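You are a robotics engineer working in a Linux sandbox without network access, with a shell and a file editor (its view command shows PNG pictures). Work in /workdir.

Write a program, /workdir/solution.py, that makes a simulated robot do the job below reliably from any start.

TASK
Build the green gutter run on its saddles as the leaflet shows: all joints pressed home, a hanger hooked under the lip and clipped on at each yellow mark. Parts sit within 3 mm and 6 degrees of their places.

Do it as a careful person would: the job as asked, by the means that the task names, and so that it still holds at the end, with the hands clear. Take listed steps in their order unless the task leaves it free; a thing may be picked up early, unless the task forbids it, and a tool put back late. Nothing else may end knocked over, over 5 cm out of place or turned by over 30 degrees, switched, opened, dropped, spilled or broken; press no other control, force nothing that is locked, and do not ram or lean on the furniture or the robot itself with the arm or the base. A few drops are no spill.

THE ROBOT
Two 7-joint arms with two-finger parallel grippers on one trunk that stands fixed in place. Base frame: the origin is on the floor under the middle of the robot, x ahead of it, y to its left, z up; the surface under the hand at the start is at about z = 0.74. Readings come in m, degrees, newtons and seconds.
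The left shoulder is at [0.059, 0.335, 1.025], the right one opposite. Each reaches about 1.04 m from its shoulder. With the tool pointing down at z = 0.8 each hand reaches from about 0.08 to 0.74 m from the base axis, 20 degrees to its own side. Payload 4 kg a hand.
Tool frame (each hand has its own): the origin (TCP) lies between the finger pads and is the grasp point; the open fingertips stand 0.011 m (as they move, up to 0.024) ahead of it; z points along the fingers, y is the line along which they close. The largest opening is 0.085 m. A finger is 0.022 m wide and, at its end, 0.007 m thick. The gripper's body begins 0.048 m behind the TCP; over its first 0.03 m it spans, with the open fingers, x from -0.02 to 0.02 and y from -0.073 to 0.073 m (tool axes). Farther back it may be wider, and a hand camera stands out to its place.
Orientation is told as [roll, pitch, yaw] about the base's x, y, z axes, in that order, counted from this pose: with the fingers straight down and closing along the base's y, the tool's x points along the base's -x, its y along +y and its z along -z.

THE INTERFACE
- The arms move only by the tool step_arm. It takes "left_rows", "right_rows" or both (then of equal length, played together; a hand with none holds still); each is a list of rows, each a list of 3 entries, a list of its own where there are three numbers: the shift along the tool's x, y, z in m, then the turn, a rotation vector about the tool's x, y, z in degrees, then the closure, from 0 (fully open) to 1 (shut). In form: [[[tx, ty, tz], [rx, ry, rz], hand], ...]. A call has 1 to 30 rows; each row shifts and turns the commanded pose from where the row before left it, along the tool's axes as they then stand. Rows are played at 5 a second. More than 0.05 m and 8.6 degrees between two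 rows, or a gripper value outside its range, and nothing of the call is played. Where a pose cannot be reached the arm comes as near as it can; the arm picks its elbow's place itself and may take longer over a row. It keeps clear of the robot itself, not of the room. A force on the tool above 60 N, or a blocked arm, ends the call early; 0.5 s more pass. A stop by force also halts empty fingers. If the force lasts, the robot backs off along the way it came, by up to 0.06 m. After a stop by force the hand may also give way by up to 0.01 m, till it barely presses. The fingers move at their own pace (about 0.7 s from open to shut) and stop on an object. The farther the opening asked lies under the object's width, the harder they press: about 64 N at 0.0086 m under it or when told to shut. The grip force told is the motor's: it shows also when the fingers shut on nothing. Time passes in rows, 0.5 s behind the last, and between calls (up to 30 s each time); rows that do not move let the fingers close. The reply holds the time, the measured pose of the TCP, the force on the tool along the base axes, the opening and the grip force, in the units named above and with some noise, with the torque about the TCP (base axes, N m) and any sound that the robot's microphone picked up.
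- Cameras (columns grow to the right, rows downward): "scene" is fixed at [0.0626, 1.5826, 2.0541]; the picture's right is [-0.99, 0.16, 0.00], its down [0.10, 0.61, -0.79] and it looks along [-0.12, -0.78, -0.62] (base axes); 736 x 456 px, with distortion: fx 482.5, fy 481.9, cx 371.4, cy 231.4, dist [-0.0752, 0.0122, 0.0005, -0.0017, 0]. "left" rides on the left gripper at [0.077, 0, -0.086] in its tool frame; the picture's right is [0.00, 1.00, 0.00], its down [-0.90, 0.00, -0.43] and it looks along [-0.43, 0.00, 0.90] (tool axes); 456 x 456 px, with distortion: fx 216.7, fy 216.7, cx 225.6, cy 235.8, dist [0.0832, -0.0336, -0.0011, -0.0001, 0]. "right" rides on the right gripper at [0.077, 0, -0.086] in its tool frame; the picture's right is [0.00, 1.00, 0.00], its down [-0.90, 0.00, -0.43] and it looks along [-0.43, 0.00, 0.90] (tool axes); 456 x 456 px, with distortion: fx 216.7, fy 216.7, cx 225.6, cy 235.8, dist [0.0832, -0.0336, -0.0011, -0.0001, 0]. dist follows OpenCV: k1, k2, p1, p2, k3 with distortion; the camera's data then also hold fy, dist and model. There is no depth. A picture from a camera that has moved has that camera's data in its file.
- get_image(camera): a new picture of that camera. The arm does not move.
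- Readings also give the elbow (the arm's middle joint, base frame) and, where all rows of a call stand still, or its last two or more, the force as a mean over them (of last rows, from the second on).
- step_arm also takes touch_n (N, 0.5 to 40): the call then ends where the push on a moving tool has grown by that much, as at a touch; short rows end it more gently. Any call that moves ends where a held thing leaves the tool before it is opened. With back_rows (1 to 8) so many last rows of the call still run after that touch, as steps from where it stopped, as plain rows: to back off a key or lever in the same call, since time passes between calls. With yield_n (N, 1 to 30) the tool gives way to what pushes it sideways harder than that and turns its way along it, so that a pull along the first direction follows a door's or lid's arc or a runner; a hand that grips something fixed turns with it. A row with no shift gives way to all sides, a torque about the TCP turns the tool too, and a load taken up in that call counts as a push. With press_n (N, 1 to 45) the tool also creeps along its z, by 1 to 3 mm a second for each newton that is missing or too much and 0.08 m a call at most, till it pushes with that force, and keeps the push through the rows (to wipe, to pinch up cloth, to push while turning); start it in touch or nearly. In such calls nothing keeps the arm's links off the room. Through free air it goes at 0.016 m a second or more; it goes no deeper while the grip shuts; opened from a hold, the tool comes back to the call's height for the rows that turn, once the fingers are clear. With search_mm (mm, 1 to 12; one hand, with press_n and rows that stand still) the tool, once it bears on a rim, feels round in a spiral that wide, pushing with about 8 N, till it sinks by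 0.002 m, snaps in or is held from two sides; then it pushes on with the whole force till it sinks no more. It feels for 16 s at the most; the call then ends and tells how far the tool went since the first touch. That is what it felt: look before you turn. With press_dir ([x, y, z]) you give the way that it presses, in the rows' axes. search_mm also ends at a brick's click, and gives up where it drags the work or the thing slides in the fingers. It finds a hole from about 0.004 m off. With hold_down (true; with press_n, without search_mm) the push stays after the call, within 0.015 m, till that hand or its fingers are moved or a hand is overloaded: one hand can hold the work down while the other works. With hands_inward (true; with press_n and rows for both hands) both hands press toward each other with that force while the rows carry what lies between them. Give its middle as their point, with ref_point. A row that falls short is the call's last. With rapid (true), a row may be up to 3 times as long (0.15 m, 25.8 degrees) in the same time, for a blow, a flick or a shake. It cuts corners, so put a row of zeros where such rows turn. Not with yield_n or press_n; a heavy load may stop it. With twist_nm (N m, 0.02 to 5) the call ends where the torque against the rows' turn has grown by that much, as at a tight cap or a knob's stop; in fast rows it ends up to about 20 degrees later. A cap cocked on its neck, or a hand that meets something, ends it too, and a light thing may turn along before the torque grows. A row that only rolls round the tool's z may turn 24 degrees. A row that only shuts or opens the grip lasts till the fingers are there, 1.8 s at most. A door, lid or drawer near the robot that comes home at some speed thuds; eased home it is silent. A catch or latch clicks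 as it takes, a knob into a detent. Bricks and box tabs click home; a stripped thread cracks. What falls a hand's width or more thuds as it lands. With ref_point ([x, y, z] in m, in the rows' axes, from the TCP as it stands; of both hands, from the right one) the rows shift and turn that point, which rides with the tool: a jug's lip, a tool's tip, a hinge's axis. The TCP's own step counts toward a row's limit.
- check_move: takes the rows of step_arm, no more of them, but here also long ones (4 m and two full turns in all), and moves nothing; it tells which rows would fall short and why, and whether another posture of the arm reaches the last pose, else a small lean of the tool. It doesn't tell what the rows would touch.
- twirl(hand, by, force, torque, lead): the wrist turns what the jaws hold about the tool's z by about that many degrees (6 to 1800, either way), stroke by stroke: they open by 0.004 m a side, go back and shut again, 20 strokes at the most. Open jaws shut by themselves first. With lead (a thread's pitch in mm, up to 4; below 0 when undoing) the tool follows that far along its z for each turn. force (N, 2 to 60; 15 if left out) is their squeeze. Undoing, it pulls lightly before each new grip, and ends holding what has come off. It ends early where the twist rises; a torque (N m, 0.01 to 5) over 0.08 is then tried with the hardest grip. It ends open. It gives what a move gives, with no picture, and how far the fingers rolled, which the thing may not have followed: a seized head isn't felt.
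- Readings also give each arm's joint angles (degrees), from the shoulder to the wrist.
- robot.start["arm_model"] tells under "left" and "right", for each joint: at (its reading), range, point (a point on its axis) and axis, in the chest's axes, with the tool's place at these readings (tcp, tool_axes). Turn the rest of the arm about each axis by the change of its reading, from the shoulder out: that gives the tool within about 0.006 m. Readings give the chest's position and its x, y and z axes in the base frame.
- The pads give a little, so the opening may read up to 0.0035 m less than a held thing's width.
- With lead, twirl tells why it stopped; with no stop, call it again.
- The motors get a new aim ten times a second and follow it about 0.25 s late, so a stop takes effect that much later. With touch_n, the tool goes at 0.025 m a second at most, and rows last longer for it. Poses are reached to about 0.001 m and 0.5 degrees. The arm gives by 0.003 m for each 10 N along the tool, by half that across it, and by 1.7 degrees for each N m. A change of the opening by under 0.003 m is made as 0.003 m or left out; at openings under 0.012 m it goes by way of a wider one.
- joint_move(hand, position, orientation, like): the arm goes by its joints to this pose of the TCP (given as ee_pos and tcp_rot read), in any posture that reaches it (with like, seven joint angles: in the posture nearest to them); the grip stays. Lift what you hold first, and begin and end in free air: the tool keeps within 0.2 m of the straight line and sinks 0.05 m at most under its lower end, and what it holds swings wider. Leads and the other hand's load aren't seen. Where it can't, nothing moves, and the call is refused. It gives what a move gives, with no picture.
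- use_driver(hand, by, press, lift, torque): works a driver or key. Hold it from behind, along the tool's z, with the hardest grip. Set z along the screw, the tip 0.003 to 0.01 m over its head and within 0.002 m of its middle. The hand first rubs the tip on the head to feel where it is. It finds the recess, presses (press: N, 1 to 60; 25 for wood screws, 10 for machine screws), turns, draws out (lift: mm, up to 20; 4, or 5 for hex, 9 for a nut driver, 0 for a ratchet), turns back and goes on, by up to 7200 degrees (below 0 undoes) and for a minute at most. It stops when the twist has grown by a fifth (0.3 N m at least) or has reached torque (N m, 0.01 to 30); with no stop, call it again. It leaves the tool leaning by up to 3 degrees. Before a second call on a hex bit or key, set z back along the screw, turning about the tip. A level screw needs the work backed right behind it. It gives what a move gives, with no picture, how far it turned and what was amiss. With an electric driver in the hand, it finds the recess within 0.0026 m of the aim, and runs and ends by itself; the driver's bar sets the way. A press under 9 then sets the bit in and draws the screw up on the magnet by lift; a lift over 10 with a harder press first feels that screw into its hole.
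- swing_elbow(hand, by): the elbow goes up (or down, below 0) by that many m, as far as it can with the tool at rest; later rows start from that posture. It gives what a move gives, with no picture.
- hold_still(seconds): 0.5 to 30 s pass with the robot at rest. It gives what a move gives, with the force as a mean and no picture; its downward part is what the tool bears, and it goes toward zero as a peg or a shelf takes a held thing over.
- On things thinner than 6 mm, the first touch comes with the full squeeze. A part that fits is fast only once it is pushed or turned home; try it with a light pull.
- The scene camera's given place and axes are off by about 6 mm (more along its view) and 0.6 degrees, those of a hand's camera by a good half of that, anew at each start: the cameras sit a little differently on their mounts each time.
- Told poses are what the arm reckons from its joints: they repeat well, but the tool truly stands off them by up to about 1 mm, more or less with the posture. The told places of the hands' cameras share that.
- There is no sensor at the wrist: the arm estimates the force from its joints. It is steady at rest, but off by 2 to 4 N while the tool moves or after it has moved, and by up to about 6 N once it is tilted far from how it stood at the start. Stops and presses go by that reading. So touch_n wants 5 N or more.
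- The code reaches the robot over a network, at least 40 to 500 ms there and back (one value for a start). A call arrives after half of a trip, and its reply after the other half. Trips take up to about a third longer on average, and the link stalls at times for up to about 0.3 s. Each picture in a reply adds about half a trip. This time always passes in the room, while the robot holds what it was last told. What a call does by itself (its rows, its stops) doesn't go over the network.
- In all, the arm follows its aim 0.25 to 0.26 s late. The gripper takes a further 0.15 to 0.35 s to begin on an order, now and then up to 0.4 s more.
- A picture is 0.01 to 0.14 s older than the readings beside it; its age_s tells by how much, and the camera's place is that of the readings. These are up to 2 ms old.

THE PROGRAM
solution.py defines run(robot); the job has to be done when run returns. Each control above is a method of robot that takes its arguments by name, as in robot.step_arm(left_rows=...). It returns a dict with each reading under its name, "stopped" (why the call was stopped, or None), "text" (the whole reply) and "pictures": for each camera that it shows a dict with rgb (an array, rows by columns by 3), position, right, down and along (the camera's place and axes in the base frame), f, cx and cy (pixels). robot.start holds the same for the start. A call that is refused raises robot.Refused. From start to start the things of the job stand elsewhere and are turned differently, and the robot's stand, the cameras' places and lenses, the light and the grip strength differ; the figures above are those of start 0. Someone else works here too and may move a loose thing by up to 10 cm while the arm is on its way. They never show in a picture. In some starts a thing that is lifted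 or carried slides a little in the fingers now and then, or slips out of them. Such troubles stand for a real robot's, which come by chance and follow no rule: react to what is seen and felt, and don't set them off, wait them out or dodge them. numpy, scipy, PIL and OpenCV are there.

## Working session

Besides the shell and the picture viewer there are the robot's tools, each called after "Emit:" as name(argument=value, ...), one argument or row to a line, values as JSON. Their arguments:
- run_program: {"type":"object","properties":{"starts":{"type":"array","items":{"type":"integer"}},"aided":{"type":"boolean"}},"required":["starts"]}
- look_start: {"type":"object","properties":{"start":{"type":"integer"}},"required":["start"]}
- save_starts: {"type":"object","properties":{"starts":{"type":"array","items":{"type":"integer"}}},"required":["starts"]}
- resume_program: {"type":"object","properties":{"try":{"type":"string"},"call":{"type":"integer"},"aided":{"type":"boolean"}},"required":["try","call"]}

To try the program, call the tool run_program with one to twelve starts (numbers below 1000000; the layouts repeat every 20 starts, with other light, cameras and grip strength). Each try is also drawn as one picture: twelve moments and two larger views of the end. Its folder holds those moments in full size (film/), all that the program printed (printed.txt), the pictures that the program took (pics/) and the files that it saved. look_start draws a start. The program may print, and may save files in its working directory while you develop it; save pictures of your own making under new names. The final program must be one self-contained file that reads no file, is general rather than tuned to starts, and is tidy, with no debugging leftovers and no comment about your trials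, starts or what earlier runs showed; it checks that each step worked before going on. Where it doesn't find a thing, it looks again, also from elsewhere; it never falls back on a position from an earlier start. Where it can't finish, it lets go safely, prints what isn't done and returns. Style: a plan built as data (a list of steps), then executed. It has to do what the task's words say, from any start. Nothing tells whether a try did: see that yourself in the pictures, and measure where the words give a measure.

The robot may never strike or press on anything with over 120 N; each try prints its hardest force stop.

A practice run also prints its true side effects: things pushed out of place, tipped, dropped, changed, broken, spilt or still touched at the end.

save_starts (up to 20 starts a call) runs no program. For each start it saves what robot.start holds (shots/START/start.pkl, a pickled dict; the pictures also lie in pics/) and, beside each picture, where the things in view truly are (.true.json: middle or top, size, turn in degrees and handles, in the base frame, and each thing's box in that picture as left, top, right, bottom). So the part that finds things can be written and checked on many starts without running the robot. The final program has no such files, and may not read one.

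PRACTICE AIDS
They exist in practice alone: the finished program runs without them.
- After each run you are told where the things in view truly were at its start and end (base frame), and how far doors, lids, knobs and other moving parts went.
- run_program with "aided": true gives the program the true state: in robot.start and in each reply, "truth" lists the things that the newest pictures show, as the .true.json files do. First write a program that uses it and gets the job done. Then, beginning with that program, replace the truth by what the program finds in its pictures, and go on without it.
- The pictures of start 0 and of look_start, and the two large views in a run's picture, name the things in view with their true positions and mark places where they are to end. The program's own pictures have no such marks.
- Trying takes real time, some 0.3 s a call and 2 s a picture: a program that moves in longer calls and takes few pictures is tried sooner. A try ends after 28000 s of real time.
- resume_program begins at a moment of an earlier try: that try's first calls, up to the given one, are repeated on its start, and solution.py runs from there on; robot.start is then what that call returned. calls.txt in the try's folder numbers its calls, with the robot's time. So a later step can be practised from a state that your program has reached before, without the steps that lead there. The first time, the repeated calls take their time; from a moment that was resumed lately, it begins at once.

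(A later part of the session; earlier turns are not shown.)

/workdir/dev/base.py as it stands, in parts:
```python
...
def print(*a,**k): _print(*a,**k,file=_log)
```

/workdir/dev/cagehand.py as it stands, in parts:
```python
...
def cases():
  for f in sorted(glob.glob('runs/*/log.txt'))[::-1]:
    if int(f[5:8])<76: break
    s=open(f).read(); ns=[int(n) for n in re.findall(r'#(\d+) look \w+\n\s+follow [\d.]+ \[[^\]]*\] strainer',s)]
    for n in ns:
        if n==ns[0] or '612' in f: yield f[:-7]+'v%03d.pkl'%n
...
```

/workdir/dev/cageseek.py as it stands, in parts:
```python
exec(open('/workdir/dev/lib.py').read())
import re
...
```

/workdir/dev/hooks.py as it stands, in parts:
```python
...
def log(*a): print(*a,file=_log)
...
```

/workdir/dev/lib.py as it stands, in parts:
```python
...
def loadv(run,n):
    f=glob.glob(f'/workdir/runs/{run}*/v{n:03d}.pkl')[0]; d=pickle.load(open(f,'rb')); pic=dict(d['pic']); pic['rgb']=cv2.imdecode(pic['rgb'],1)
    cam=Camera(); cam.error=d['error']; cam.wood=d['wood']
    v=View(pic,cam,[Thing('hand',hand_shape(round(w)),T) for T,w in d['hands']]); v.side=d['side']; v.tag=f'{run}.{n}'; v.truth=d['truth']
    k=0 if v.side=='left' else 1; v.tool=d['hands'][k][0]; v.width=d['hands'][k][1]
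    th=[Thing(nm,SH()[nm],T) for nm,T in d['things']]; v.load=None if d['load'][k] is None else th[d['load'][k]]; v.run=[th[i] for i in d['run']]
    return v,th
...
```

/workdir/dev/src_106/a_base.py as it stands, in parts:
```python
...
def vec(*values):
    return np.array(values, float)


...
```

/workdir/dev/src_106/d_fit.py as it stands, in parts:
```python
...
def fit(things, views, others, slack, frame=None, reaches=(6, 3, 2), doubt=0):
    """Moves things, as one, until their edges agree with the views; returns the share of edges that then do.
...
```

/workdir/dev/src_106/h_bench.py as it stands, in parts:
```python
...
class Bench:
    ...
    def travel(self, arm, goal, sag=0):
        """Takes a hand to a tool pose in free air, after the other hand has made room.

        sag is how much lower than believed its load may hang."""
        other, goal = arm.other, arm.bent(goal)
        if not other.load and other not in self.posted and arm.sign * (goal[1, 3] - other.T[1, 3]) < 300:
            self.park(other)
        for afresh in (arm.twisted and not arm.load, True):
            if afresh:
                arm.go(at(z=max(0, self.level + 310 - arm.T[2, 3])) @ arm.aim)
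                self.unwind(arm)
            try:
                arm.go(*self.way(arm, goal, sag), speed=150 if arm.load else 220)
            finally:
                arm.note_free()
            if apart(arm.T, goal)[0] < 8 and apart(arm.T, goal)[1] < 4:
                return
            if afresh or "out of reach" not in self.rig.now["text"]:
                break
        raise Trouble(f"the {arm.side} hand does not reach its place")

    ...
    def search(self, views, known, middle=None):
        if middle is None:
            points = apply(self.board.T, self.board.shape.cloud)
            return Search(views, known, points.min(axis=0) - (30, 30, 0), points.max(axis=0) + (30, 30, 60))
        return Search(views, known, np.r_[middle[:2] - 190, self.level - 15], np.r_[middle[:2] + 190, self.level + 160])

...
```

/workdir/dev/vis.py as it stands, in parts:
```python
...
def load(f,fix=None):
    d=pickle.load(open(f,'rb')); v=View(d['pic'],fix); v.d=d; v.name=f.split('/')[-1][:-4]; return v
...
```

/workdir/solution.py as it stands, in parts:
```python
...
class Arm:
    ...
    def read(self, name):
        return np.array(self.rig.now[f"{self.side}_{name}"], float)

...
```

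```bash
cd /workdir && ./build.sh final && wc -l solution.py && grep -nE "DEV|pickle|open\(|log\(|truth|time\." solution.py; awk 'length>120{print FILENAME": "FNR": "length}' solution.py; python3 -m pyflakes solution.py 2>&1 | head; python3 - <<'E'
import ast,re
s=open('/workdir/solution.py').read(); t=ast.parse(s)
names=[n.name for n in ast.walk(t) if isinstance(n,(ast.FunctionDef,ast.ClassDef))]
names+=[x.id for n in t.body if isinstance(n,ast.Assign) for tg in n.targets for x in ast.walk(tg) if isinstance(x,ast.Name)]
print('unused:',[n for n in set(names) if len(re.findall(r'\b'+n+r'\b',s))<2])
E
cp solution.py dev/final_108.py; cat src/c_camera.py
```

```text
2228 solution.py
298:        self.raw_tones = np.log(cv2.GaussianBlur(self.rgb, (0, 0), 0.6) + 6) @ TONES
299:        self.blue = np.log(cv2.GaussianBlur(self.rgb[..., 2], (0, 0), 0.6) + 6)  # wood is dark in it, wire light
python3.13: No module named pyflakes
unused: ['YELLOW']

# ---------------------------------------------------------------- pictures

TONES = np.array([[1 / 3, 1, -0.5], [1 / 3, 0, 1], [1 / 3, -1, -0.5]], np.float32)  # light, warm, green


def sample(image, uv):
    """The image's values at these pixel positions."""
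    flat = uv.reshape(-1, 2).astype(np.float32)
    grid = np.resize(flat, (len(flat) // 1000 + 1, 1000, 2))
    values = cv2.remap(image, grid, None, cv2.INTER_LINEAR, borderMode=cv2.BORDER_REPLICATE)
    return values.reshape(-1, *image.shape[2:])[:len(flat)].reshape(uv.shape[:-1] + image.shape[2:])


class Camera:
    """What has been learnt of a hand's camera: its error on the mount, and how it shows the board's wood."""

    def __init__(self):
        self.error = np.zeros(6)
        self.wood = None


class View:
    """One picture, with the things that were close to the lens when it was taken."""

    def __init__(self, picture, camera, near=()):
        self.camera, self.near = camera, list(near)
        self.rgb = np.asarray(picture["rgb"], np.float32)
        axes = Rot.from_matrix(np.column_stack([picture[name] for name in ("right", "down", "along")]))
        self.told = pose(1000 * np.array(picture["position"]), axes.as_matrix())
        self.lens = np.array([[picture["f"], 0, picture["cx"]],
                              [0, picture.get("fy", picture["f"]), picture["cy"]], [0, 0, 1]], float)
        self.dist = np.array(picture.get("dist", np.zeros(5)), float)
        self.raw_tones = np.log(cv2.GaussianBlur(self.rgb, (0, 0), 0.6) + 6) @ TONES
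        self.blue = np.log(cv2.GaussianBlur(self.rgb[..., 2], (0, 0), 0.6) + 6)  # wood is dark in it, wire light
        lines = cv2.morphologyEx(self.blue, cv2.MORPH_TOPHAT, np.ones((5, 5)))
        self.mesh = cv2.medianBlur(cv2.GaussianBlur(lines, (0, 0), 1.5), 5)  # how full of thin light lines it is
        if camera.wood is None:
            camera.wood = self.wood_tone()

    @property
    def T(self):
        return self.told @ screw(self.camera.error)

    @property
    def tones(self):
        return self.raw_tones - self.camera.wood.astype(np.float32)

    def wood_tone(self):
        """How the board's wood looks: the common tone nearest to what the tone of the black fingers foretells."""
        uv = np.stack(np.meshgrid(*(np.arange(0.0, size, 8) for size in self.rgb.shape[1::-1])), -1).reshape(-1, 2)
        fingers = cast(self.T[:3, 3], 100 * self.rays(uv), self.near)[0] == HAND
        tone = np.median(sample(self.raw_tones, uv[fingers]), axis=0) + (1.17, 0.51, 0.08)
        tones = self.raw_tones[self.raw_tones[..., 0] > tone[0] - 0.7]
        for reach in (0.15, 0.1, 0.1):
            like = tones[np.hypot(tones[:, 1] - tone[1], 3 * (tones[:, 2] - tone[2])) < reach]
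            tone = np.median(like, axis=0) if len(like) > 500 else tone
        return tone

    def pixels(self, points):
        seen = apply(inv(self.T), points)
        x, y = np.moveaxis(seen[..., :2] / np.maximum(seen[..., 2:], 1e-3), -1, 0)
        k1, k2, p1, p2, k3 = self.dist
        r2 = np.minimum(x * x + y * y, 2.6)
        gain = 1 + r2 * (k1 + r2 * (k2 + r2 * k3))
        u = x * gain + 2 * p1 * x * y + p2 * (r2 + 2 * x * x)
        v = y * gain + 2 * p2 * x * y + p1 * (r2 + 2 * y * y)
        return np.stack([u, v], -1) * self.lens.diagonal()[:2] + self.lens[:2, 2]

    def rays(self, uv):
        flat = cv2.undistortPointsIter(uv.reshape(-1, 1, 2).astype(float), self.lens, self.dist,
                                       None, None, (3, 20, 1e-6)).reshape(-1, 2)
        return np.c_[flat, np.ones(len(flat))] @ self.T[:3, :3].T

    def on_level(self, uv, z):
        eye, rays = self.T[:3, 3], self.rays(uv)
        return eye + rays * (z - eye[2]) / rays[:, 2:]

    def shows(self, uv, margin=0):
        return np.all((uv >= margin) & (uv <= vec(*self.rgb.shape[1::-1]) - 1 - margin), axis=-1)


def grain_map(view, grid):
    """The wood's grain as seen on a level grid of points, and where it is seen well."""
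    uv = view.pixels(grid)
    tones = sample(view.tones, uv)
    smooth = cv2.GaussianBlur(tones, (0, 0), 1.2)
    steep = unit(view.T[:3, 3] - grid)[..., 2] > 0.6
    wood = view.shows(uv, 2) & steep & (np.hypot(smooth[..., 1], 2 * smooth[..., 2]) < 0.2) & (smooth[..., 0] > -0.7)
    return smooth[..., 0] - cv2.GaussianBlur(tones[..., 0], (0, 0), 3.5), wood.astype(np.uint8)


def best_shift(patch, area):
    """Where the patch lies in the area, from its middle, and a weight that tells in which directions that is sure."""
    fit = cv2.matchTemplate(area, patch, cv2.TM_CCOEFF_NORMED).astype(float)
    i, j = np.unravel_index(fit.argmax(), fit.shape)
    if fit[i, j] < 0.7 or min(i, j) == 0 or max(i, j) == len(fit) - 1:
        return None
    q = fit[i - 1:i + 2, j - 1:j + 2]
    mixed = (q[2, 2] + q[0, 0] - q[2, 0] - q[0, 2]) / 4
    bend = -np.array([[q[2, 1] + q[0, 1] - 2 * q[1, 1], mixed], [mixed, q[1, 2] + q[1, 0] - 2 * q[1, 1]]])
    if np.linalg.eigvalsh(bend)[0] < 1e-3:
        return None
    slope = vec(q[2, 1] - q[0, 1], q[1, 2] - q[1, 0]) / 2
    return vec(i, j) - len(fit) // 2 + np.linalg.solve(bend, slope), np.linalg.cholesky(bend / np.trace(bend)).T


def calibrate(camera, views, grid, level):
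    """Finds the camera's error on its mount by making the board's grain agree between views.

    Returns the height of the board's top."""
    half = 12
    for reach in (9, 3, 2):
        grid[..., 2] = level
        maps, wide = [grain_map(view, grid) for view in views], half + reach
        clear = [cv2.erode(wood, np.ones((2 * half + 9,) * 2), borderValue=0) for _, wood in maps]
        pairs = []
        for a in range(len(views)):
            for b in range(a):
                for i, j in 10 * np.argwhere((clear[a] & clear[b])[wide:-wide:10, wide:-wide:10]) + wide:
                    found = best_shift(maps[a][0][i - half:i + half + 1, j - half:j + half + 1],
                                       maps[b][0][i - wide:i + wide + 1, j - wide:j + wide + 1])
                    if found:
                        moved = grid[i, j] + found[0] @ (grid[[1, 0], [0, 1]] - grid[0, 0])
                        pairs.append(((a, b), (views[a].pixels(grid[i, j]), views[b].pixels(moved)), found[1]))
        if len(pairs) < 40:
            raise Trouble("the board's grain is not seen well enough to calibrate a camera")
        owner, uv, weight = (np.array(column) for column in zip(*pairs))
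        axes = unit(grid[[1, 0], [0, 1]] - grid[0, 0])

        def misfit(x):
            camera.error, places = x[:6], np.zeros((len(pairs), 2, 3))
            for k in np.unique(owner):
                places[owner == k] = views[k].on_level(uv[owner == k], x[6])
            gaps = (places[:, 0] - places[:, 1]) @ axes.T
            return np.r_[np.einsum("nij,nj->ni", weight, gaps).ravel(), x[:3] * 0.03, x[3:6] * 15]

        x = least_squares(misfit, np.r_[camera.error, level], loss="cauchy", f_scale=reach / 8, x_scale="jac").x
        camera.error, level = x[:6], x[6]
    return level
```

Emit:
run_program(
  starts=[512,513,514,515,516,517],
)

```text
start 512: the program ran to its end; ended at 701 s after 382 calls; force stops 0; side effects: none; picture: runs/108_start512/film.png
truly, at the start (base frame, m): long green gutter middle [0.67, 0.05, 0.833], turned -90.0 degrees; hidden hanger middle [0.507, 0.04, 0.773], turned -90.0 degrees; hidden hanger middle [0.507, -0.035, 0.773], turned -90.0 degrees; hidden hanger middle [0.507, -0.11, 0.773], turned -90.0 degrees; wire leaf strainer middle [0.711, 0.392, 0.789], turned -5.0 degrees; green slip joiner middle [0.507, -0.206, 0.799], turned 0.0 degrees; short green gutter middle [0.507, -0.38, 0.797], turned 0.0 degrees; green left-hand end cap middle [0.672, 0.318, 0.8], turned -180.0 degrees; green right-hand end cap middle [0.672, -0.415, 0.8], turned 0.0 degrees; drop outlet middle [0.497, 0.11, 0.768], turned 126.0 degrees; gutter kit board middle [0.6, -0.05, 0.768], turned -90.0 degrees
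truly, at the end (base frame, m): long green gutter middle [0.671, 0.049, 0.833], turned -90.0 degrees; hidden hanger middle [0.673, 0.163, 0.871], turned -90.0 degrees; hidden hanger middle [0.674, -0.023, 0.871], turned -90.0 degrees; hidden hanger middle [0.674, -0.215, 0.87], turned -90.0 degrees; wire leaf strainer middle [0.693, 0.07, 0.81], turned 43.0 degrees; green slip joiner middle [0.671, -0.112, 0.831], turned 0.0 degrees; short green gutter middle [0.671, -0.208, 0.833], turned 0.0 degrees; green left-hand end cap middle [0.67, 0.205, 0.831], turned -180.0 degrees; green right-hand end cap middle [0.671, -0.299, 0.831], turned 0.0 degrees; drop outlet middle [0.692, 0.069, 0.777], turned 123.0 degrees; clip middle [0.737, 0.163, 0.872], turned to -3.9 degrees (shut -6.0, open 25.0); clip middle [0.738, -0.215, 0.871], turned to -1.5 degrees (shut -6.0, open 25.0); clip middle [0.737, -0.023, 0.872], turned to -3.9 degrees (shut -6.0, open 25.0); gutter kit board middle [0.6, -0.05, 0.768], turned -90.0 degrees; gutter leaflet middle [0.939, 0.117, 0.873], turned -95.0 degrees; orange crew t-shirt middle [0.933, -0.352, 0.784], its own corners (two of the hem, then the upper outer ends) [[1.027, -0.344, 0.743], [0.923, -0.371, 0.742], [1.014, -0.223, 0.752], [1.002, -0.412, 0.741]], the middle of its top edge [0.823, -0.32, 0.744], 12% lying open
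truly, parts that move: clip turns from -6 (shut) to 25 (open) degrees: -6 at the start, -6 to -6 on the way, -6 at the end; clip turns from -6 (shut) to 25 (open) degrees: -6 at the start, -6 to -6 on the way, -6 at the end; clip turns from -6 (shut) to 25 (open) degrees: -6 at the start, -6 to -6 on the way, -6 at the end; clip turns from -6 (shut) to 25 (open) degrees: -6 at the start, -6 to 1.3 on the way, -1.5 at the end; clip turns from -6 (shut) to 25 (open) degrees: -6 at the start, -6 to -6 on the way, -6 at the end; clip turns from -6 (shut) to 25 (open) degrees: -6 at the start, -6 to -6 on the way, -6 at the end; clip turns from -6 (shut) to 25 (open) degrees: -6 at the start, -6 to -6 on the way, -6 at the end; clip turns from -6 (shut) to 25 (open) degrees: -6 at the start, -6 to -6 on the way, -6 at the end
the gutter run is built

start 513: the program ran to its end; ended at 598 s after 360 calls; force stops 0; side effects: none; picture: runs/108_start513/film.png
truly, at the start (base frame, m): long green gutter middle [0.521, 0.1, 0.833], turned -90.0 degrees; hidden hanger middle [0.357, 0.09, 0.773], turned -90.0 degrees; hidden hanger middle [0.365, 0.031, 0.773], turned -104.0 degrees; hidden hanger middle [0.357, -0.06, 0.773], turned -90.0 degrees; wire leaf strainer middle [0.52, 0.439, 0.789], turned 147.0 degrees; green slip joiner middle [0.357, -0.156, 0.799], turned 0.0 degrees; short green gutter middle [0.357, -0.33, 0.797], turned 0.0 degrees; green left-hand end cap middle [0.522, 0.367, 0.8], turned -180.0 degrees; green right-hand end cap middle [0.522, -0.365, 0.8], turned 0.0 degrees; drop outlet middle [0.393, 0.153, 0.768], turned -84.0 degrees; gutter kit board middle [0.45, 0.0, 0.768], turned -90.0 degrees
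truly, at the end (base frame, m): long green gutter middle [0.521, 0.1, 0.833], turned -90.0 degrees; hidden hanger middle [0.523, 0.213, 0.871], turned -90.0 degrees; hidden hanger middle [0.523, 0.025, 0.871], turned -90.0 degrees; hidden hanger middle [0.524, -0.166, 0.87], turned -90.0 degrees; wire leaf strainer middle [0.542, 0.119, 0.81], turned -147.0 degrees; green slip joiner middle [0.521, -0.061, 0.831], turned 0.0 degrees; short green gutter middle [0.521, -0.157, 0.833], turned 0.0 degrees; green left-hand end cap middle [0.52, 0.256, 0.831], turned -180.0 degrees; green right-hand end cap middle [0.521, -0.248, 0.831], turned 0.0 degrees; drop outlet middle [0.542, 0.12, 0.777], turned -76.0 degrees; clip middle [0.588, -0.166, 0.87], turned to -1.5 degrees (shut -6.0, open 25.0); clip middle [0.587, 0.025, 0.872], turned to -3.9 degrees (shut -6.0, open 25.0); gutter kit board middle [0.45, 0.0, 0.768], turned -90.0 degrees; orange crew t-shirt middle [0.783, -0.303, 0.784], its own corners (two of the hem, then the upper outer ends) [[0.877, -0.295, 0.743], [0.773, -0.322, 0.742], [0.864, -0.174, 0.752], [0.852, -0.362, 0.741]], the middle of its top edge [0.673, -0.271, 0.744], 12% lying open; gutter leaflet middle [0.849, 0.138, 0.873], turned -105.0 degrees
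truly, parts that move: clip turns from -6 (shut) to 25 (open) degrees: -6 at the start, -6 to -6 on the way, -6 at the end; clip turns from -6 (shut) to 25 (open) degrees: -6 at the start, -6 to -6 on the way, -6 at the end; clip turns from -6 (shut) to 25 (open) degrees: -6 at the start, -6 to -6 on the way, -6 at the end; clip turns from -6 (shut) to 25 (open) degrees: -6 at the start, -6 to 1.5 on the way, -3.9 at the end; clip turns from -6 (shut) to 25 (open) degrees: -6 at the start, -6 to -6 on the way, -6 at the end; clip turns from -6 (shut) to 25 (open) degrees: -1.2 at the start, -1.2 to -1.2 on the way, -1.2 at the end; clip turns from -6 (shut) to 25 (open) degrees: -6 at the start, -6 to -6 on the way, -6 at the end; clip turns from -6 (shut) to 25 (open) degrees: -1.3 at the start, -1.4 to -1.3 on the way, -1.4 at the end
the gutter run is built

start 514: the program ran to its end; ended at 775 s after 383 calls; force stops 0; side effects: none; picture: runs/108_start514/film.png
truly, at the start (base frame, m): long green gutter middle [0.57, 0.1, 0.833], turned -90.0 degrees; hidden hanger middle [0.407, 0.09, 0.773], turned -90.0 degrees; hidden hanger middle [0.407, 0.015, 0.773], turned -90.0 degrees; hidden hanger middle [0.407, -0.06, 0.773], turned -90.0 degrees; wire leaf strainer middle [0.336, 0.33, 0.789], turned 131.0 degrees; green slip joiner middle [0.407, -0.156, 0.799], turned 0.0 degrees; short green gutter middle [0.407, -0.33, 0.797], turned 0.0 degrees; green left-hand end cap middle [0.572, 0.368, 0.8], turned -180.0 degrees; green right-hand end cap middle [0.572, -0.365, 0.8], turned 0.0 degrees; drop outlet middle [0.45, 0.236, 0.768], turned -51.0 degrees; gutter kit board middle [0.5, 0.0, 0.768], turned -90.0 degrees
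truly, at the end (base frame, m): long green gutter middle [0.57, 0.101, 0.833], turned -90.0 degrees; hidden hanger middle [0.573, 0.216, 0.871], turned -90.0 degrees; hidden hanger middle [0.573, 0.027, 0.871], turned -90.0 degrees; hidden hanger middle [0.573, -0.164, 0.87], turned -90.0 degrees; wire leaf strainer middle [0.59, 0.123, 0.81], turned 70.0 degrees; green slip joiner middle [0.57, -0.06, 0.831], turned 0.0 degrees; short green gutter middle [0.57, -0.156, 0.833], turned 0.0 degrees; green left-hand end cap middle [0.57, 0.257, 0.831], turned -180.0 degrees; green right-hand end cap middle [0.57, -0.247, 0.831], turned 0.0 degrees; drop outlet middle [0.592, 0.121, 0.777], turned -52.0 degrees; clip middle [0.637, 0.216, 0.872], turned to -3.9 degrees (shut -6.0, open 25.0); clip middle [0.637, -0.164, 0.871], turned to -1.6 degrees (shut -6.0, open 25.0); clip middle [0.637, 0.027, 0.872], turned to -3.9 degrees (shut -6.0, open 25.0); gutter kit board middle [0.5, 0.0, 0.768], turned -90.0 degrees; orange crew t-shirt middle [0.833, -0.302, 0.784], its own corners (two of the hem, then the upper outer ends) [[0.927, -0.294, 0.743], [0.823, -0.321, 0.742], [0.914, -0.173, 0.752], [0.902, -0.362, 0.741]], the middle of its top edge [0.723, -0.27, 0.744], 12% lying open; gutter leaflet middle [0.924, 0.112, 0.873], turned -74.0 degrees
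truly, parts that move: clip turns from -6 (shut) to 25 (open) degrees: -6 at the start, -6 to -1.2 on the way, -1.6 at the end; clip turns from -6 (shut) to 25 (open) degrees: -6 at the start, -6 to -6 on the way, -6 at the end; clip turns from -6 (shut) to 25 (open) degrees: -6 at the start, -6 to -6 on the way, -6 at the end; clip turns from -6 (shut) to 25 (open) degrees: -6 at the start, -6 to -6 on the way, -6 at the end; clip turns from -6 (shut) to 25 (open) degrees: -6 at the start, -6 to -6 on the way, -6 at the end; clip turns from -6 (shut) to 25 (open) degrees: -6 at the start, -6 to -6 on the way, -6 at the end; clip turns from -6 (shut) to 25 (open) degrees: -1.2 at the start, -1.2 to -1.2 on the way, -1.2 at the end; clip turns from -6 (shut) to 25 (open) degrees: -1.3 at the start, -1.3 to -1.3 on the way, -1.3 at the end
the gutter run is built

start 515: the program ran to its end; ended at 706 s after 413 calls; force stops 0; side effects: none; picture: runs/108_start515/film.png
truly, at the start (base frame, m): long green gutter middle [0.571, 0.2, 0.833], turned -90.0 degrees; hidden hanger middle [0.407, 0.19, 0.773], turned -90.0 degrees; hidden hanger middle [0.407, 0.115, 0.773], turned -90.0 degrees; hidden hanger middle [0.385, 0.043, 0.773], turned -57.0 degrees; wire leaf strainer middle [0.324, 0.411, 0.789], turned -16.0 degrees; green slip joiner middle [0.407, -0.056, 0.799], turned 0.0 degrees; short green gutter middle [0.407, -0.23, 0.797], turned 0.0 degrees; green left-hand end cap middle [0.572, 0.467, 0.8], turned -180.0 degrees; green right-hand end cap middle [0.572, -0.265, 0.8], turned 0.0 degrees; drop outlet middle [0.37, 0.303, 0.768], turned 36.0 degrees; gutter kit board middle [0.5, 0.1, 0.768], turned -90.0 degrees
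truly, at the end (base frame, m): long green gutter middle [0.571, 0.198, 0.833], turned -90.0 degrees; hidden hanger middle [0.573, 0.123, 0.871], turned -90.0 degrees; hidden hanger middle [0.573, -0.067, 0.87], turned -90.0 degrees; hidden hanger middle [0.574, 0.312, 0.871], turned -90.0 degrees; wire leaf strainer middle [0.591, 0.218, 0.81], turned 36.0 degrees; green slip joiner middle [0.57, 0.037, 0.831], turned 0.0 degrees; short green gutter middle [0.57, -0.059, 0.833], turned 0.0 degrees; green left-hand end cap middle [0.571, 0.353, 0.831], turned 180.0 degrees; green right-hand end cap middle [0.57, -0.15, 0.831], turned 0.0 degrees; drop outlet middle [0.592, 0.218, 0.777], turned 46.0 degrees; clip middle [0.637, 0.312, 0.872], turned to -3.9 degrees (shut -6.0, open 25.0); clip middle [0.637, -0.067, 0.871], turned to -1.5 degrees (shut -6.0, open 25.0); clip middle [0.637, 0.123, 0.872], turned to -3.9 degrees (shut -6.0, open 25.0); gutter kit board middle [0.5, 0.099, 0.768], turned -90.0 degrees; orange crew t-shirt middle [0.833, -0.203, 0.784], its own corners (two of the hem, then the upper outer ends) [[0.927, -0.195, 0.743], [0.823, -0.222, 0.742], [0.914, -0.074, 0.752], [0.902, -0.262, 0.741]], the middle of its top edge [0.723, -0.171, 0.744], 12% lying open; gutter leaflet middle [0.902, 0.267, 0.873], turned -70.0 degrees
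truly, parts that move: clip turns from -6 (shut) to 25 (open) degrees: -6 at the start, -6 to -6 on the way, -6 at the end; clip turns from -6 (shut) to 25 (open) degrees: -6 at the start, -6 to -6 on the way, -6 at the end; clip turns from -6 (shut) to 25 (open) degrees: -6 at the start, -6 to -6 on the way, -6 at the end; clip turns from -6 (shut) to 25 (open) degrees: -6 at the start, -6 to -1.2 on the way, -1.5 at the end; clip turns from -6 (shut) to 25 (open) degrees: -6 at the start, -6 to -6 on the way, -6 at the end; clip turns from -6 (shut) to 25 (open) degrees: -6 at the start, -6 to -6 on the way, -6 at the end; clip turns from -6 (shut) to 25 (open) degrees: -6 at the start, -6 to -6 on the way, -6 at the end; clip turns from -6 (shut) to 25 (open) degrees: -6 at the start, -6 to -6 on the way, -6 at the end
set the strainer into the outlet: the strainer has slipped out of the hand
the gutter run is built

start 516: the program ran to its end; ended at 658 s after 372 calls; force stops 0; side effects: none; picture: runs/108_start516/film.png
truly, at the start (base frame, m): long green gutter middle [0.57, 0.1, 0.833], turned -90.0 degrees; hidden hanger middle [0.407, 0.09, 0.773], turned -90.0 degrees; hidden hanger middle [0.407, 0.015, 0.773], turned -90.0 degrees; hidden hanger middle [0.407, -0.06, 0.773], turned -90.0 degrees; wire leaf strainer middle [0.324, 0.147, 0.789], turned 84.0 degrees; green slip joiner middle [0.407, -0.156, 0.799], turned 0.0 degrees; short green gutter middle [0.407, -0.33, 0.797], turned 0.0 degrees; green left-hand end cap middle [0.572, 0.368, 0.8], turned -180.0 degrees; green right-hand end cap middle [0.572, -0.365, 0.8], turned 0.0 degrees; drop outlet middle [0.4, 0.252, 0.768], turned -109.0 degrees
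truly, at the end (base frame, m): long green gutter middle [0.57, 0.101, 0.833], turned -90.0 degrees; hidden hanger middle [0.573, 0.215, 0.871], turned -90.0 degrees; hidden hanger middle [0.573, 0.025, 0.871], turned -90.0 degrees; hidden hanger middle [0.573, -0.164, 0.87], turned -90.0 degrees; wire leaf strainer middle [0.591, 0.12, 0.81], turned 87.0 degrees; green slip joiner middle [0.57, -0.061, 0.831], turned 0.0 degrees; short green gutter middle [0.57, -0.157, 0.833], turned 0.0 degrees; green left-hand end cap middle [0.57, 0.256, 0.831], turned -180.0 degrees; green right-hand end cap middle [0.57, -0.247, 0.831], turned 0.0 degrees; drop outlet middle [0.592, 0.121, 0.777], turned -108.0 degrees; clip middle [0.637, 0.215, 0.872], turned to -3.9 degrees (shut -6.0, open 25.0); clip middle [0.637, -0.164, 0.871], turned to -1.5 degrees (shut -6.0, open 25.0); clip middle [0.637, 0.025, 0.872], turned to -3.9 degrees (shut -6.0, open 25.0); gutter kit board middle [0.5, 0.0, 0.768], turned -90.0 degrees; orange crew t-shirt middle [0.833, -0.302, 0.784], its own corners (two of the hem, then the upper outer ends) [[0.927, -0.294, 0.743], [0.823, -0.321, 0.742], [0.914, -0.173, 0.752], [0.902, -0.362, 0.741]], the middle of its top edge [0.723, -0.27, 0.744], 12% lying open; gutter leaflet middle [0.927, 0.15, 0.873], turned -86.0 degrees
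truly, parts that move: clip turns from -6 (shut) to 25 (open) degrees: -6 at the start, -6 to -6 on the way, -6 at the end; clip turns from -6 (shut) to 25 (open) degrees: -6 at the start, -6 to -6 on the way, -6 at the end; clip turns from -6 (shut) to 25 (open) degrees: -6 at the start, -6 to -6 on the way, -6 at the end; clip turns from -6 (shut) to 25 (open) degrees: -6 at the start, -6 to 2.2 on the way, -1.5 at the end; clip turns from -6 (shut) to 25 (open) degrees: -6 at the start, -6 to -6 on the way, -6 at the end; clip turns from -6 (shut) to 25 (open) degrees: -6 at the start, -6 to -6 on the way, -6 at the end; clip turns from -6 (shut) to 25 (open) degrees: -1.2 at the start, -1.4 to -1.2 on the way, -1.4 at the end; clip turns from -6 (shut) to 25 (open) degrees: -6 at the start, -6 to -6 on the way, -6 at the end
the gutter run is built

start 517: the program ran to its end; ended at 745 s after 381 calls; force stops 0; side effects: none; picture: runs/108_start517/film.png
truly, at the start (base frame, m): long green gutter middle [0.57, 0.1, 0.833], turned -90.0 degrees; hidden hanger middle [0.407, 0.09, 0.773], turned -90.0 degrees; hidden hanger middle [0.407, 0.015, 0.773], turned -90.0 degrees; hidden hanger middle [0.388, -0.048, 0.773], turned -90.0 degrees; wire leaf strainer middle [0.567, 0.426, 0.789], turned 63.0 degrees; green slip joiner middle [0.407, -0.156, 0.799], turned 0.0 degrees; short green gutter middle [0.407, -0.33, 0.797], turned 0.0 degrees; green left-hand end cap middle [0.572, 0.368, 0.8], turned -180.0 degrees; green right-hand end cap middle [0.572, -0.365, 0.8], turned 0.0 degrees; drop outlet middle [0.45, 0.171, 0.768], turned -163.0 degrees; gutter kit board middle [0.5, 0.0, 0.768], turned -90.0 degrees
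truly, at the end (base frame, m): long green gutter middle [0.57, 0.1, 0.833], turned -90.0 degrees; hidden hanger middle [0.573, 0.214, 0.871], turned -90.0 degrees; hidden hanger middle [0.573, 0.026, 0.871], turned -90.0 degrees; hidden hanger middle [0.573, -0.165, 0.87], turned -90.0 degrees; wire leaf strainer middle [0.59, 0.121, 0.81], turned 137.0 degrees; green slip joiner middle [0.57, -0.061, 0.831], turned 0.0 degrees; short green gutter middle [0.57, -0.157, 0.833], turned 0.0 degrees; green left-hand end cap middle [0.57, 0.256, 0.831], turned -180.0 degrees; green right-hand end cap middle [0.57, -0.248, 0.831], turned 0.0 degrees; drop outlet middle [0.592, 0.12, 0.777], turned -160.0 degrees; clip middle [0.637, 0.214, 0.872], turned to -3.9 degrees (shut -6.0, open 25.0); clip middle [0.637, -0.165, 0.871], turned to -1.5 degrees (shut -6.0, open 25.0); clip middle [0.637, 0.026, 0.872], turned to -3.9 degrees (shut -6.0, open 25.0); gutter kit board middle [0.5, 0.0, 0.768], turned -90.0 degrees; gutter leaflet middle [0.826, 0.196, 0.873], turned -83.0 degrees; orange crew t-shirt middle [0.833, -0.302, 0.784], its own corners (two of the hem, then the upper outer ends) [[0.927, -0.294, 0.743], [0.823, -0.321, 0.742], [0.914, -0.173, 0.752], [0.902, -0.362, 0.741]], the middle of its top edge [0.723, -0.27, 0.744], 12% lying open
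truly, parts that move: clip turns from -6 (shut) to 25 (open) degrees: -6 at the start, -6 to 1.2 on the way, -1.5 at the end; clip turns from -6 (shut) to 25 (open) degrees: -6 at the start, -6 to -6 on the way, -6 at the end; clip turns from -6 (shut) to 25 (open) degrees: -6 at the start, -6 to -6 on the way, -6 at the end; clip turns from -6 (shut) to 25 (open) degrees: -6 at the start, -6 to -6 on the way, -6 at the end; clip turns from -6 (shut) to 25 (open) degrees: -6 at the start, -6 to -6 on the way, -6 at the end; clip turns from -6 (shut) to 25 (open) degrees: -1.2 at the start, -1.2 to -1.2 on the way, -1.2 at the end; clip turns from -6 (shut) to 25 (open) degrees: -1.3 at the start, -1.4 to -1.3 on the way, -1.4 at the end; clip turns from -6 (shut) to 25 (open) degrees: -6 at the start, -6 to -6 on the way, -6 at the end
the gutter run is built
```

View /workdir/runs/108_start515/film.png

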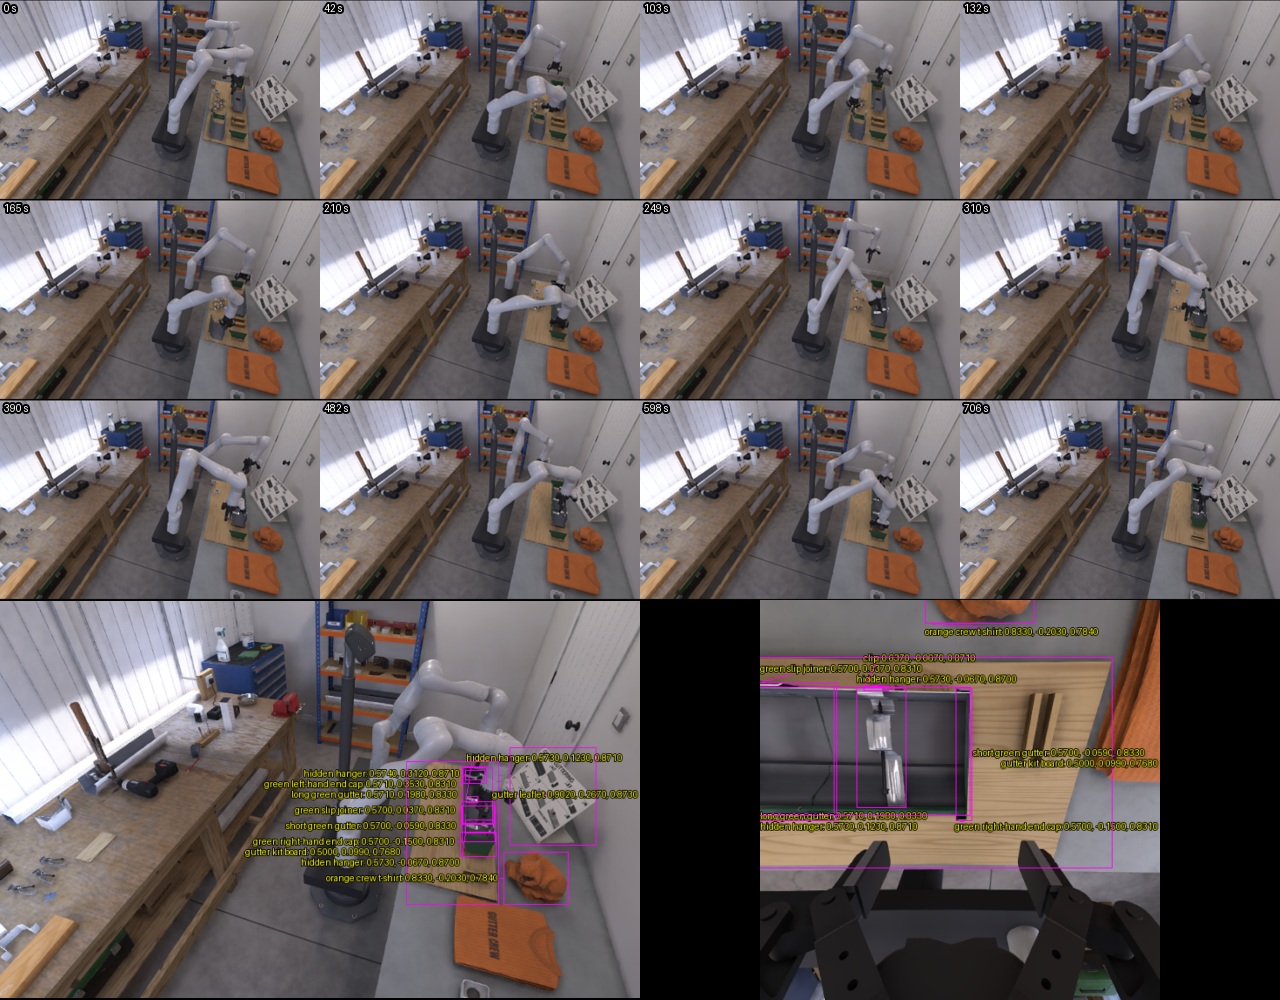

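```bash
cd /workdir; ls runs/108_start514 runs/108_start514/film | tr '\n' ' '; ls runs/108_start514/pics | tail -12 | tr '\n' ' '
```

```text
runs/108_start514: calls.txt film film.png pics printed.txt solution.py  runs/108_start514/film: 00_0s.png 01_42s.png 02_63s.png 03_124s.png 04_158s.png 05_200s.png 06_264s.png 07_331s.png 08_411s.png 09_514s.png 10_643s.png 11_775s.png 399_left.json 399_left.png 400_right.json 400_right.png 423_left.json 423_left.png 424_right.json 424_right.png 426_left.json 426_left.png 427_right.json 427_right.png 
```

```bash
cd /workdir && cat > /tmp/t6.py <<'E'
import glob,re,pickle,numpy as np
A=[];B=[]
for f in sorted(glob.glob('runs/*/log.txt'))[::-1]:
    if int(f[5:8])<86: break
    s=open(f).read(); m=re.search(r'=== press on the left cap \(state (\d+)\)',s)
    if not m or 'put_strainer' not in s: continue
    n0=int(m[1]); out=[]
    for v in sorted(glob.glob(f[:-7]+'v*.pkl'),key=lambda v:int(v.split('/v')[-1][:-4])):
        n=int(v.split('/v')[-1][:-4])
        if n<n0: continue
        T=pickle.load(open(v,'rb'))['truth'] or []
        g=lambda k:next((u for u in T if k in u['name']),None)
        a,l=g('strainer'),g('long')
        if a and l: out.append((*(1000*(np.array(a['centre'])-l['centre']))[:2].round()-(22,20),a['tilt']))
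    if out:
        A.append(out[0]);B.append(out[-1]); print(f[5:8],f[14:-8],np.int_(out[0]),np.int_(out[-1]),end=' | ' if len(A)%4 else '\n')
print(); print(np.mean(A,0),np.std(A,0),np.mean(B,0),np.std(B,0))
E
python3 /tmp/t6.py; python3 - <<'E'
import cv2,glob,numpy as np
fs=sorted(glob.glob('/workdir/runs/108_start514/pics/*_left.png'))
print([f.split('/')[-1][:3] for f in fs][-14:])
ims=[cv2.resize(cv2.imread(f)[60:340,90:370],None,fx=1.6,fy=1.6,interpolation=cv2.INTER_CUBIC) for f in fs[-9:]]
for im,f in zip(ims,fs[-9:]): cv2.putText(im,f.split('/')[-1][:3],(4,16),0,0.55,(0,255,255),1)
cv2.imwrite('/tmp/m.png',np.vstack([np.hstack(ims[i:i+3]) for i in (0,3,6)]))
E
```

```text
107 657 [1 0 0] [0 0 0] | 107 650 [0 0 0] [0 0 0] | 107 649 [-2 -2  0] [-1 -1  0] | 107 644 [-1  1  0] [-1  1  0]
107 643 [-1  0  0] [-1  0  0] | 107 632 [-1  0  0] [-1  0  0] | 106 612 [ 0 -2  0] [ 1 -1  0] | 104 617 [-1  0  0] [-1  1  0]
104 609 [-1 -1  0] [-1 -1  0] | 104 603 [1 1 0] [0 1 0] | 104 600 [-1 -2  0] [-1 -2  0] | 104 510 [-1  0  0] [-1 -1  0]
100 434 [-1  1  0] [-1  0  0] | 100 433 [ 0 -2  0] [ 0 -2  0] | 100 432 [1 1 0] [1 1 0] | 100 424 [-1  0  0] [-1  1  0]
100 423 [0 1 0] [1 0 0] | 100 415 [-1  0  0] [-1 -1  0] | 098 416 [1 1 0] [0 1 0] | 098 412 [-1 -1  0] [-1 -1  0]
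098 410 [0 1 0] [0 1 0] | 098 409 [-1  0  0] [-1  0  0] | 098 406 [ 0 -1  0] [0 0 0] | 097 400 [0 0 0] [0 0 0]
088 326 [-1  0  0] [-1  0  0] | 088 325 [ 0 -1  0] [ 0 -1  0] | 088 324 [0 1 0] [0 1 0] | 088 323 [-1  1  0] [0 1 0]
088 322 [0 0 0] [0 1 0] | 087 333 [-1  0  0] [-1 -1  0] | 087 321 [0 0 0] [1 0 0] | 087 320 [-1 -2  0] [ 0 -2  0]
087 319 [0 0 0] [0 0 0] | 087 318 [-1  0  0] [0 0 0] | 087 317 [0 2 0] [1 2 0] | 
[-0.42857143 -0.08571429  0.        ] [0.72843136 1.02459549 0.        ] [-0.28571429 -0.05714286  0.        ] [0.69985421 0.98395288 0.        ]
['295', '299', '305', '310', '312', '314', '317', '324', '328', '373', '396', '399', '423', '426']
```

View /tmp/m.png

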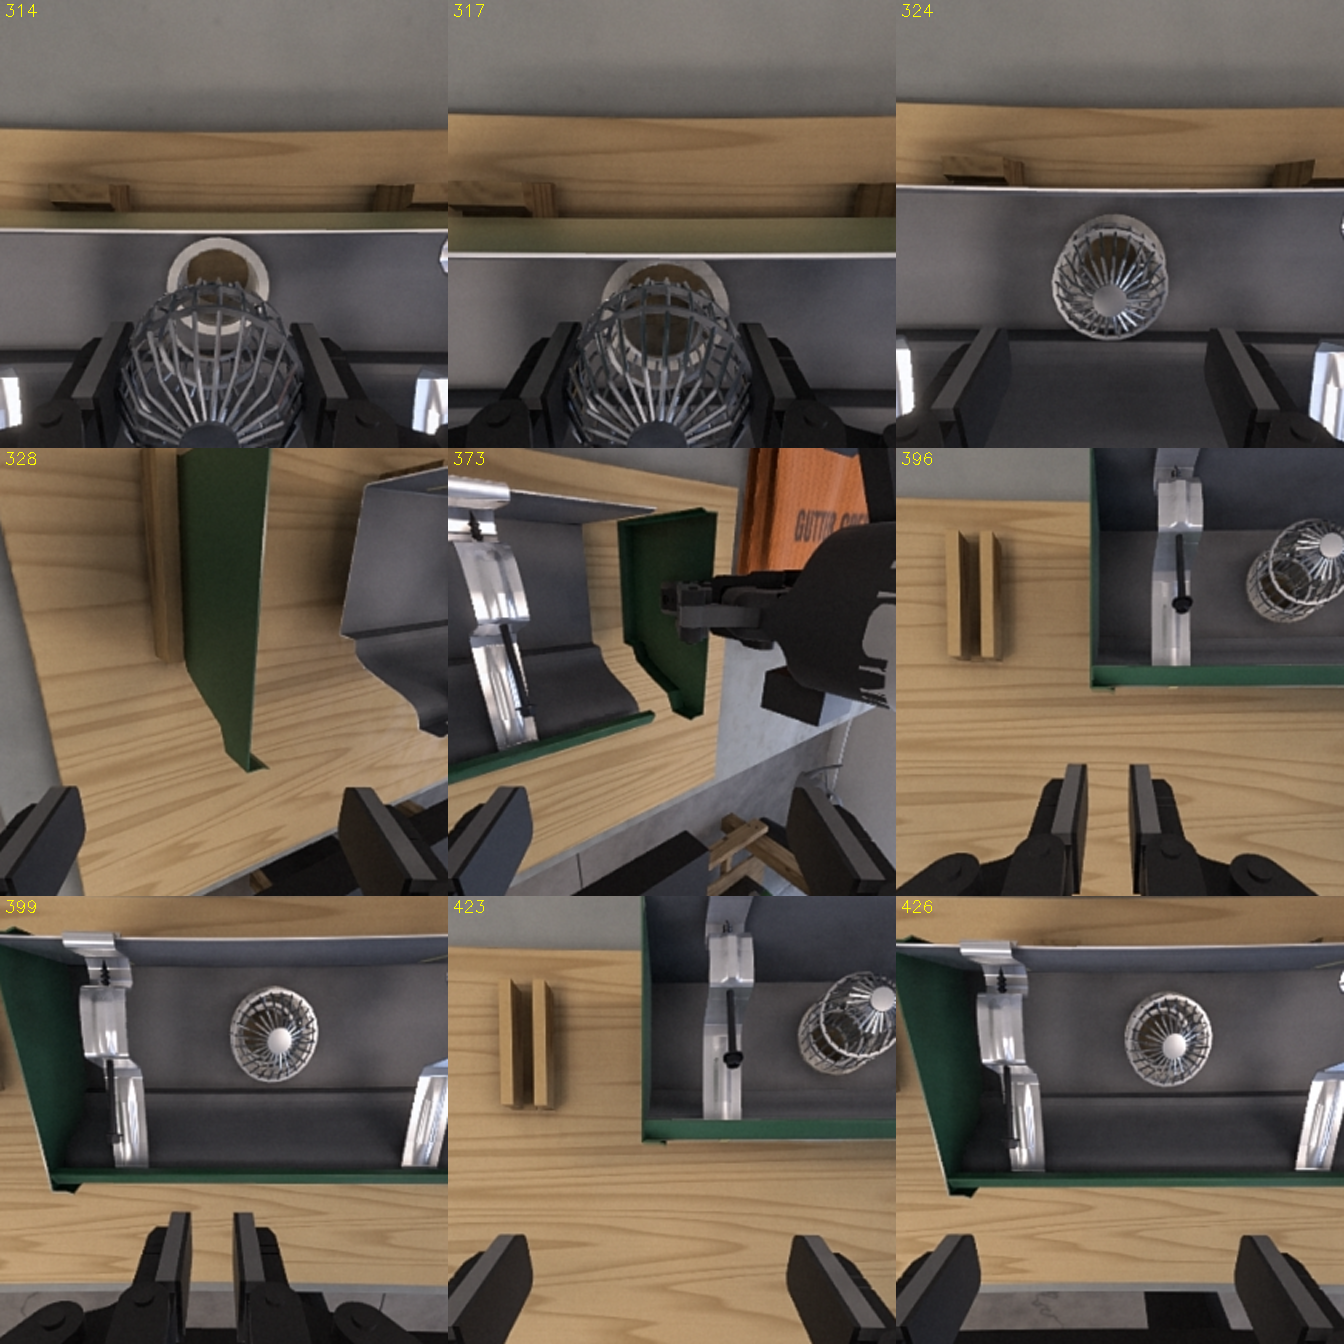

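```bash
cd /workdir && cat > /tmp/t7.py <<'E'
exec(open('/workdir/dev/lib.py').read())
import re
rows=[]
for f in sorted(glob.glob('runs/*/log.txt'))[::-1]:
    if int(f[5:8])<86: break
    s=open(f).read(); m=re.search(r'=== press on the left cap \(state (\d+)\)',s)
    if not m or 'put_strainer' not in s: continue
    blk=s[s.rindex('=== set the strainer'):m.start()]
    ns=[int(n) for n in re.findall(r'#(\d+) look \w+\n\s+follow',blk)]
    if not ns: continue
    run=f[5:-8]; vl,thl=loadv(run,int(m[1])); a,l=[next((u for u in vl.truth if k in u['name']),None) for k in ('strainer','long')]
    if not(a and l): continue
    true=(1000*(np.array(a['centre'])-l['centre']))[:2]-(21.7,20)
    rel=next(t for t in thl if t.name=='strainer').T[:2,3]; seat=next(t for t in thl if t.name=='outlet').T[:2,3]
    ds=[]
    for n in ns[-3:]:
        v,th=loadv(run,n); o=next(t for t in th if t.name=='outlet'); g=fit([o],[v],th,vec(1.5,2.5,0.01,0.001,0.001,0.01)); ds.append((g,fit.n,*(o.T[:2,3]-seat)))
    rows.append((*true,*(rel-seat),*np.ravel(ds)))
R=np.array(rows); np.set_printoptions(precision=1)
print(len(R)); print(R[:12])
print('true sd',R[:,:2].std(0),'mean',R[:,:2].mean(0)); e=R[:,:2]-R[:,2:4]; print('true-believed',e.mean(0),e.std(0),'believed',R[:,2:4].mean(0),R[:,2:4].std(0))
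for k in range(3):
    d=R[:,6+4*k:8+4*k]; print(k,'agree',np.percentile(R[:,4+4*k],[10,50]),'with outlet',(e+d).mean(0),(e+d).std(0))
E
timeout 550 python3 /tmp/t7.py
```

```text
33
[[ 1.3  0.  -0.1  0.   0.6 54.  -0.2 -0.1  0.6 55.  -0.4  0.   0.5 15.  -0.2  0.1]
 [ 0.3  0.   0.4 -0.   0.6 54.   0.4 -0.6  0.6 57.   0.4 -0.4  0.4 17.   0.1 -0.4]
 [-1.7 -2.  -1.5 -0.6  0.6 47.   0.4  0.2  0.6 57.   0.2  0.   0.5 22.   0.3 -0. ]
 [-0.7  1.  -0.3  0.1  0.6 50.   0.1 -0.5  0.6 50.   0.1 -0.6  0.4 13.  -0.1 -0.6]
 [-0.7 -0.   0.   0.3  0.6 47.   0.5 -0.2  0.6 50.   0.3 -0.3  0.4 12.  -0.1 -0.1]
 [-0.7  0.  -0.   0.1  0.6 47.   0.1 -0.6  0.6 50.   0.1 -0.5  0.4 11.  -0.1 -0.6]
 [ 0.3 -2.   0.1  0.2  0.6 52.  -0.8  0.6  0.6 52.  -0.7  0.8  0.3 17.  -0.3  0.6]
 [-0.7 -0.  -0.2  0.3  0.6 56.  -0.3  0.2  0.4 18.  -0.3  0.1  0.5 19.  -0.5  0.4]
 [-0.7 -1.  -0.3 -0.4  0.6 51.  -0.1 -0.4  0.6 54.  -0.2 -0.3  0.6 26.  -0.2 -0.2]
 [ 1.3  1.   0.5  0.4  0.6 42.  -0.5 -1.1  0.6 41.  -0.5 -1.   0.5 21.  -0.7 -0.7]
 [-0.7 -0.  -0.3  0.1  0.6 49.  -0.7  0.4  0.6 49.  -0.7  0.4  0.4 15.  -0.3  0.2]
 [-0.7  1.   0.   0.5  0.5 49.  -0.7  0.4  0.6 50.  -0.6  0.3  0.6 25.  -0.6  0.2]]
true sd [0.7 1. ] mean [-0.1 -0. ]
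true-believed [-0.1  0.1] [0.7 0.8] believed [-0.  -0.1] [0.4 0.7]
0 agree [0.6 0.6] with outlet [-0.1 -0.3] [0.6 0.6]
1 agree [0.6 0.6] with outlet [-0.2 -0.3] [0.6 0.6]
2 agree [0.4 0.5] with outlet [-0.2 -0.3] [0.6 0.6]
```

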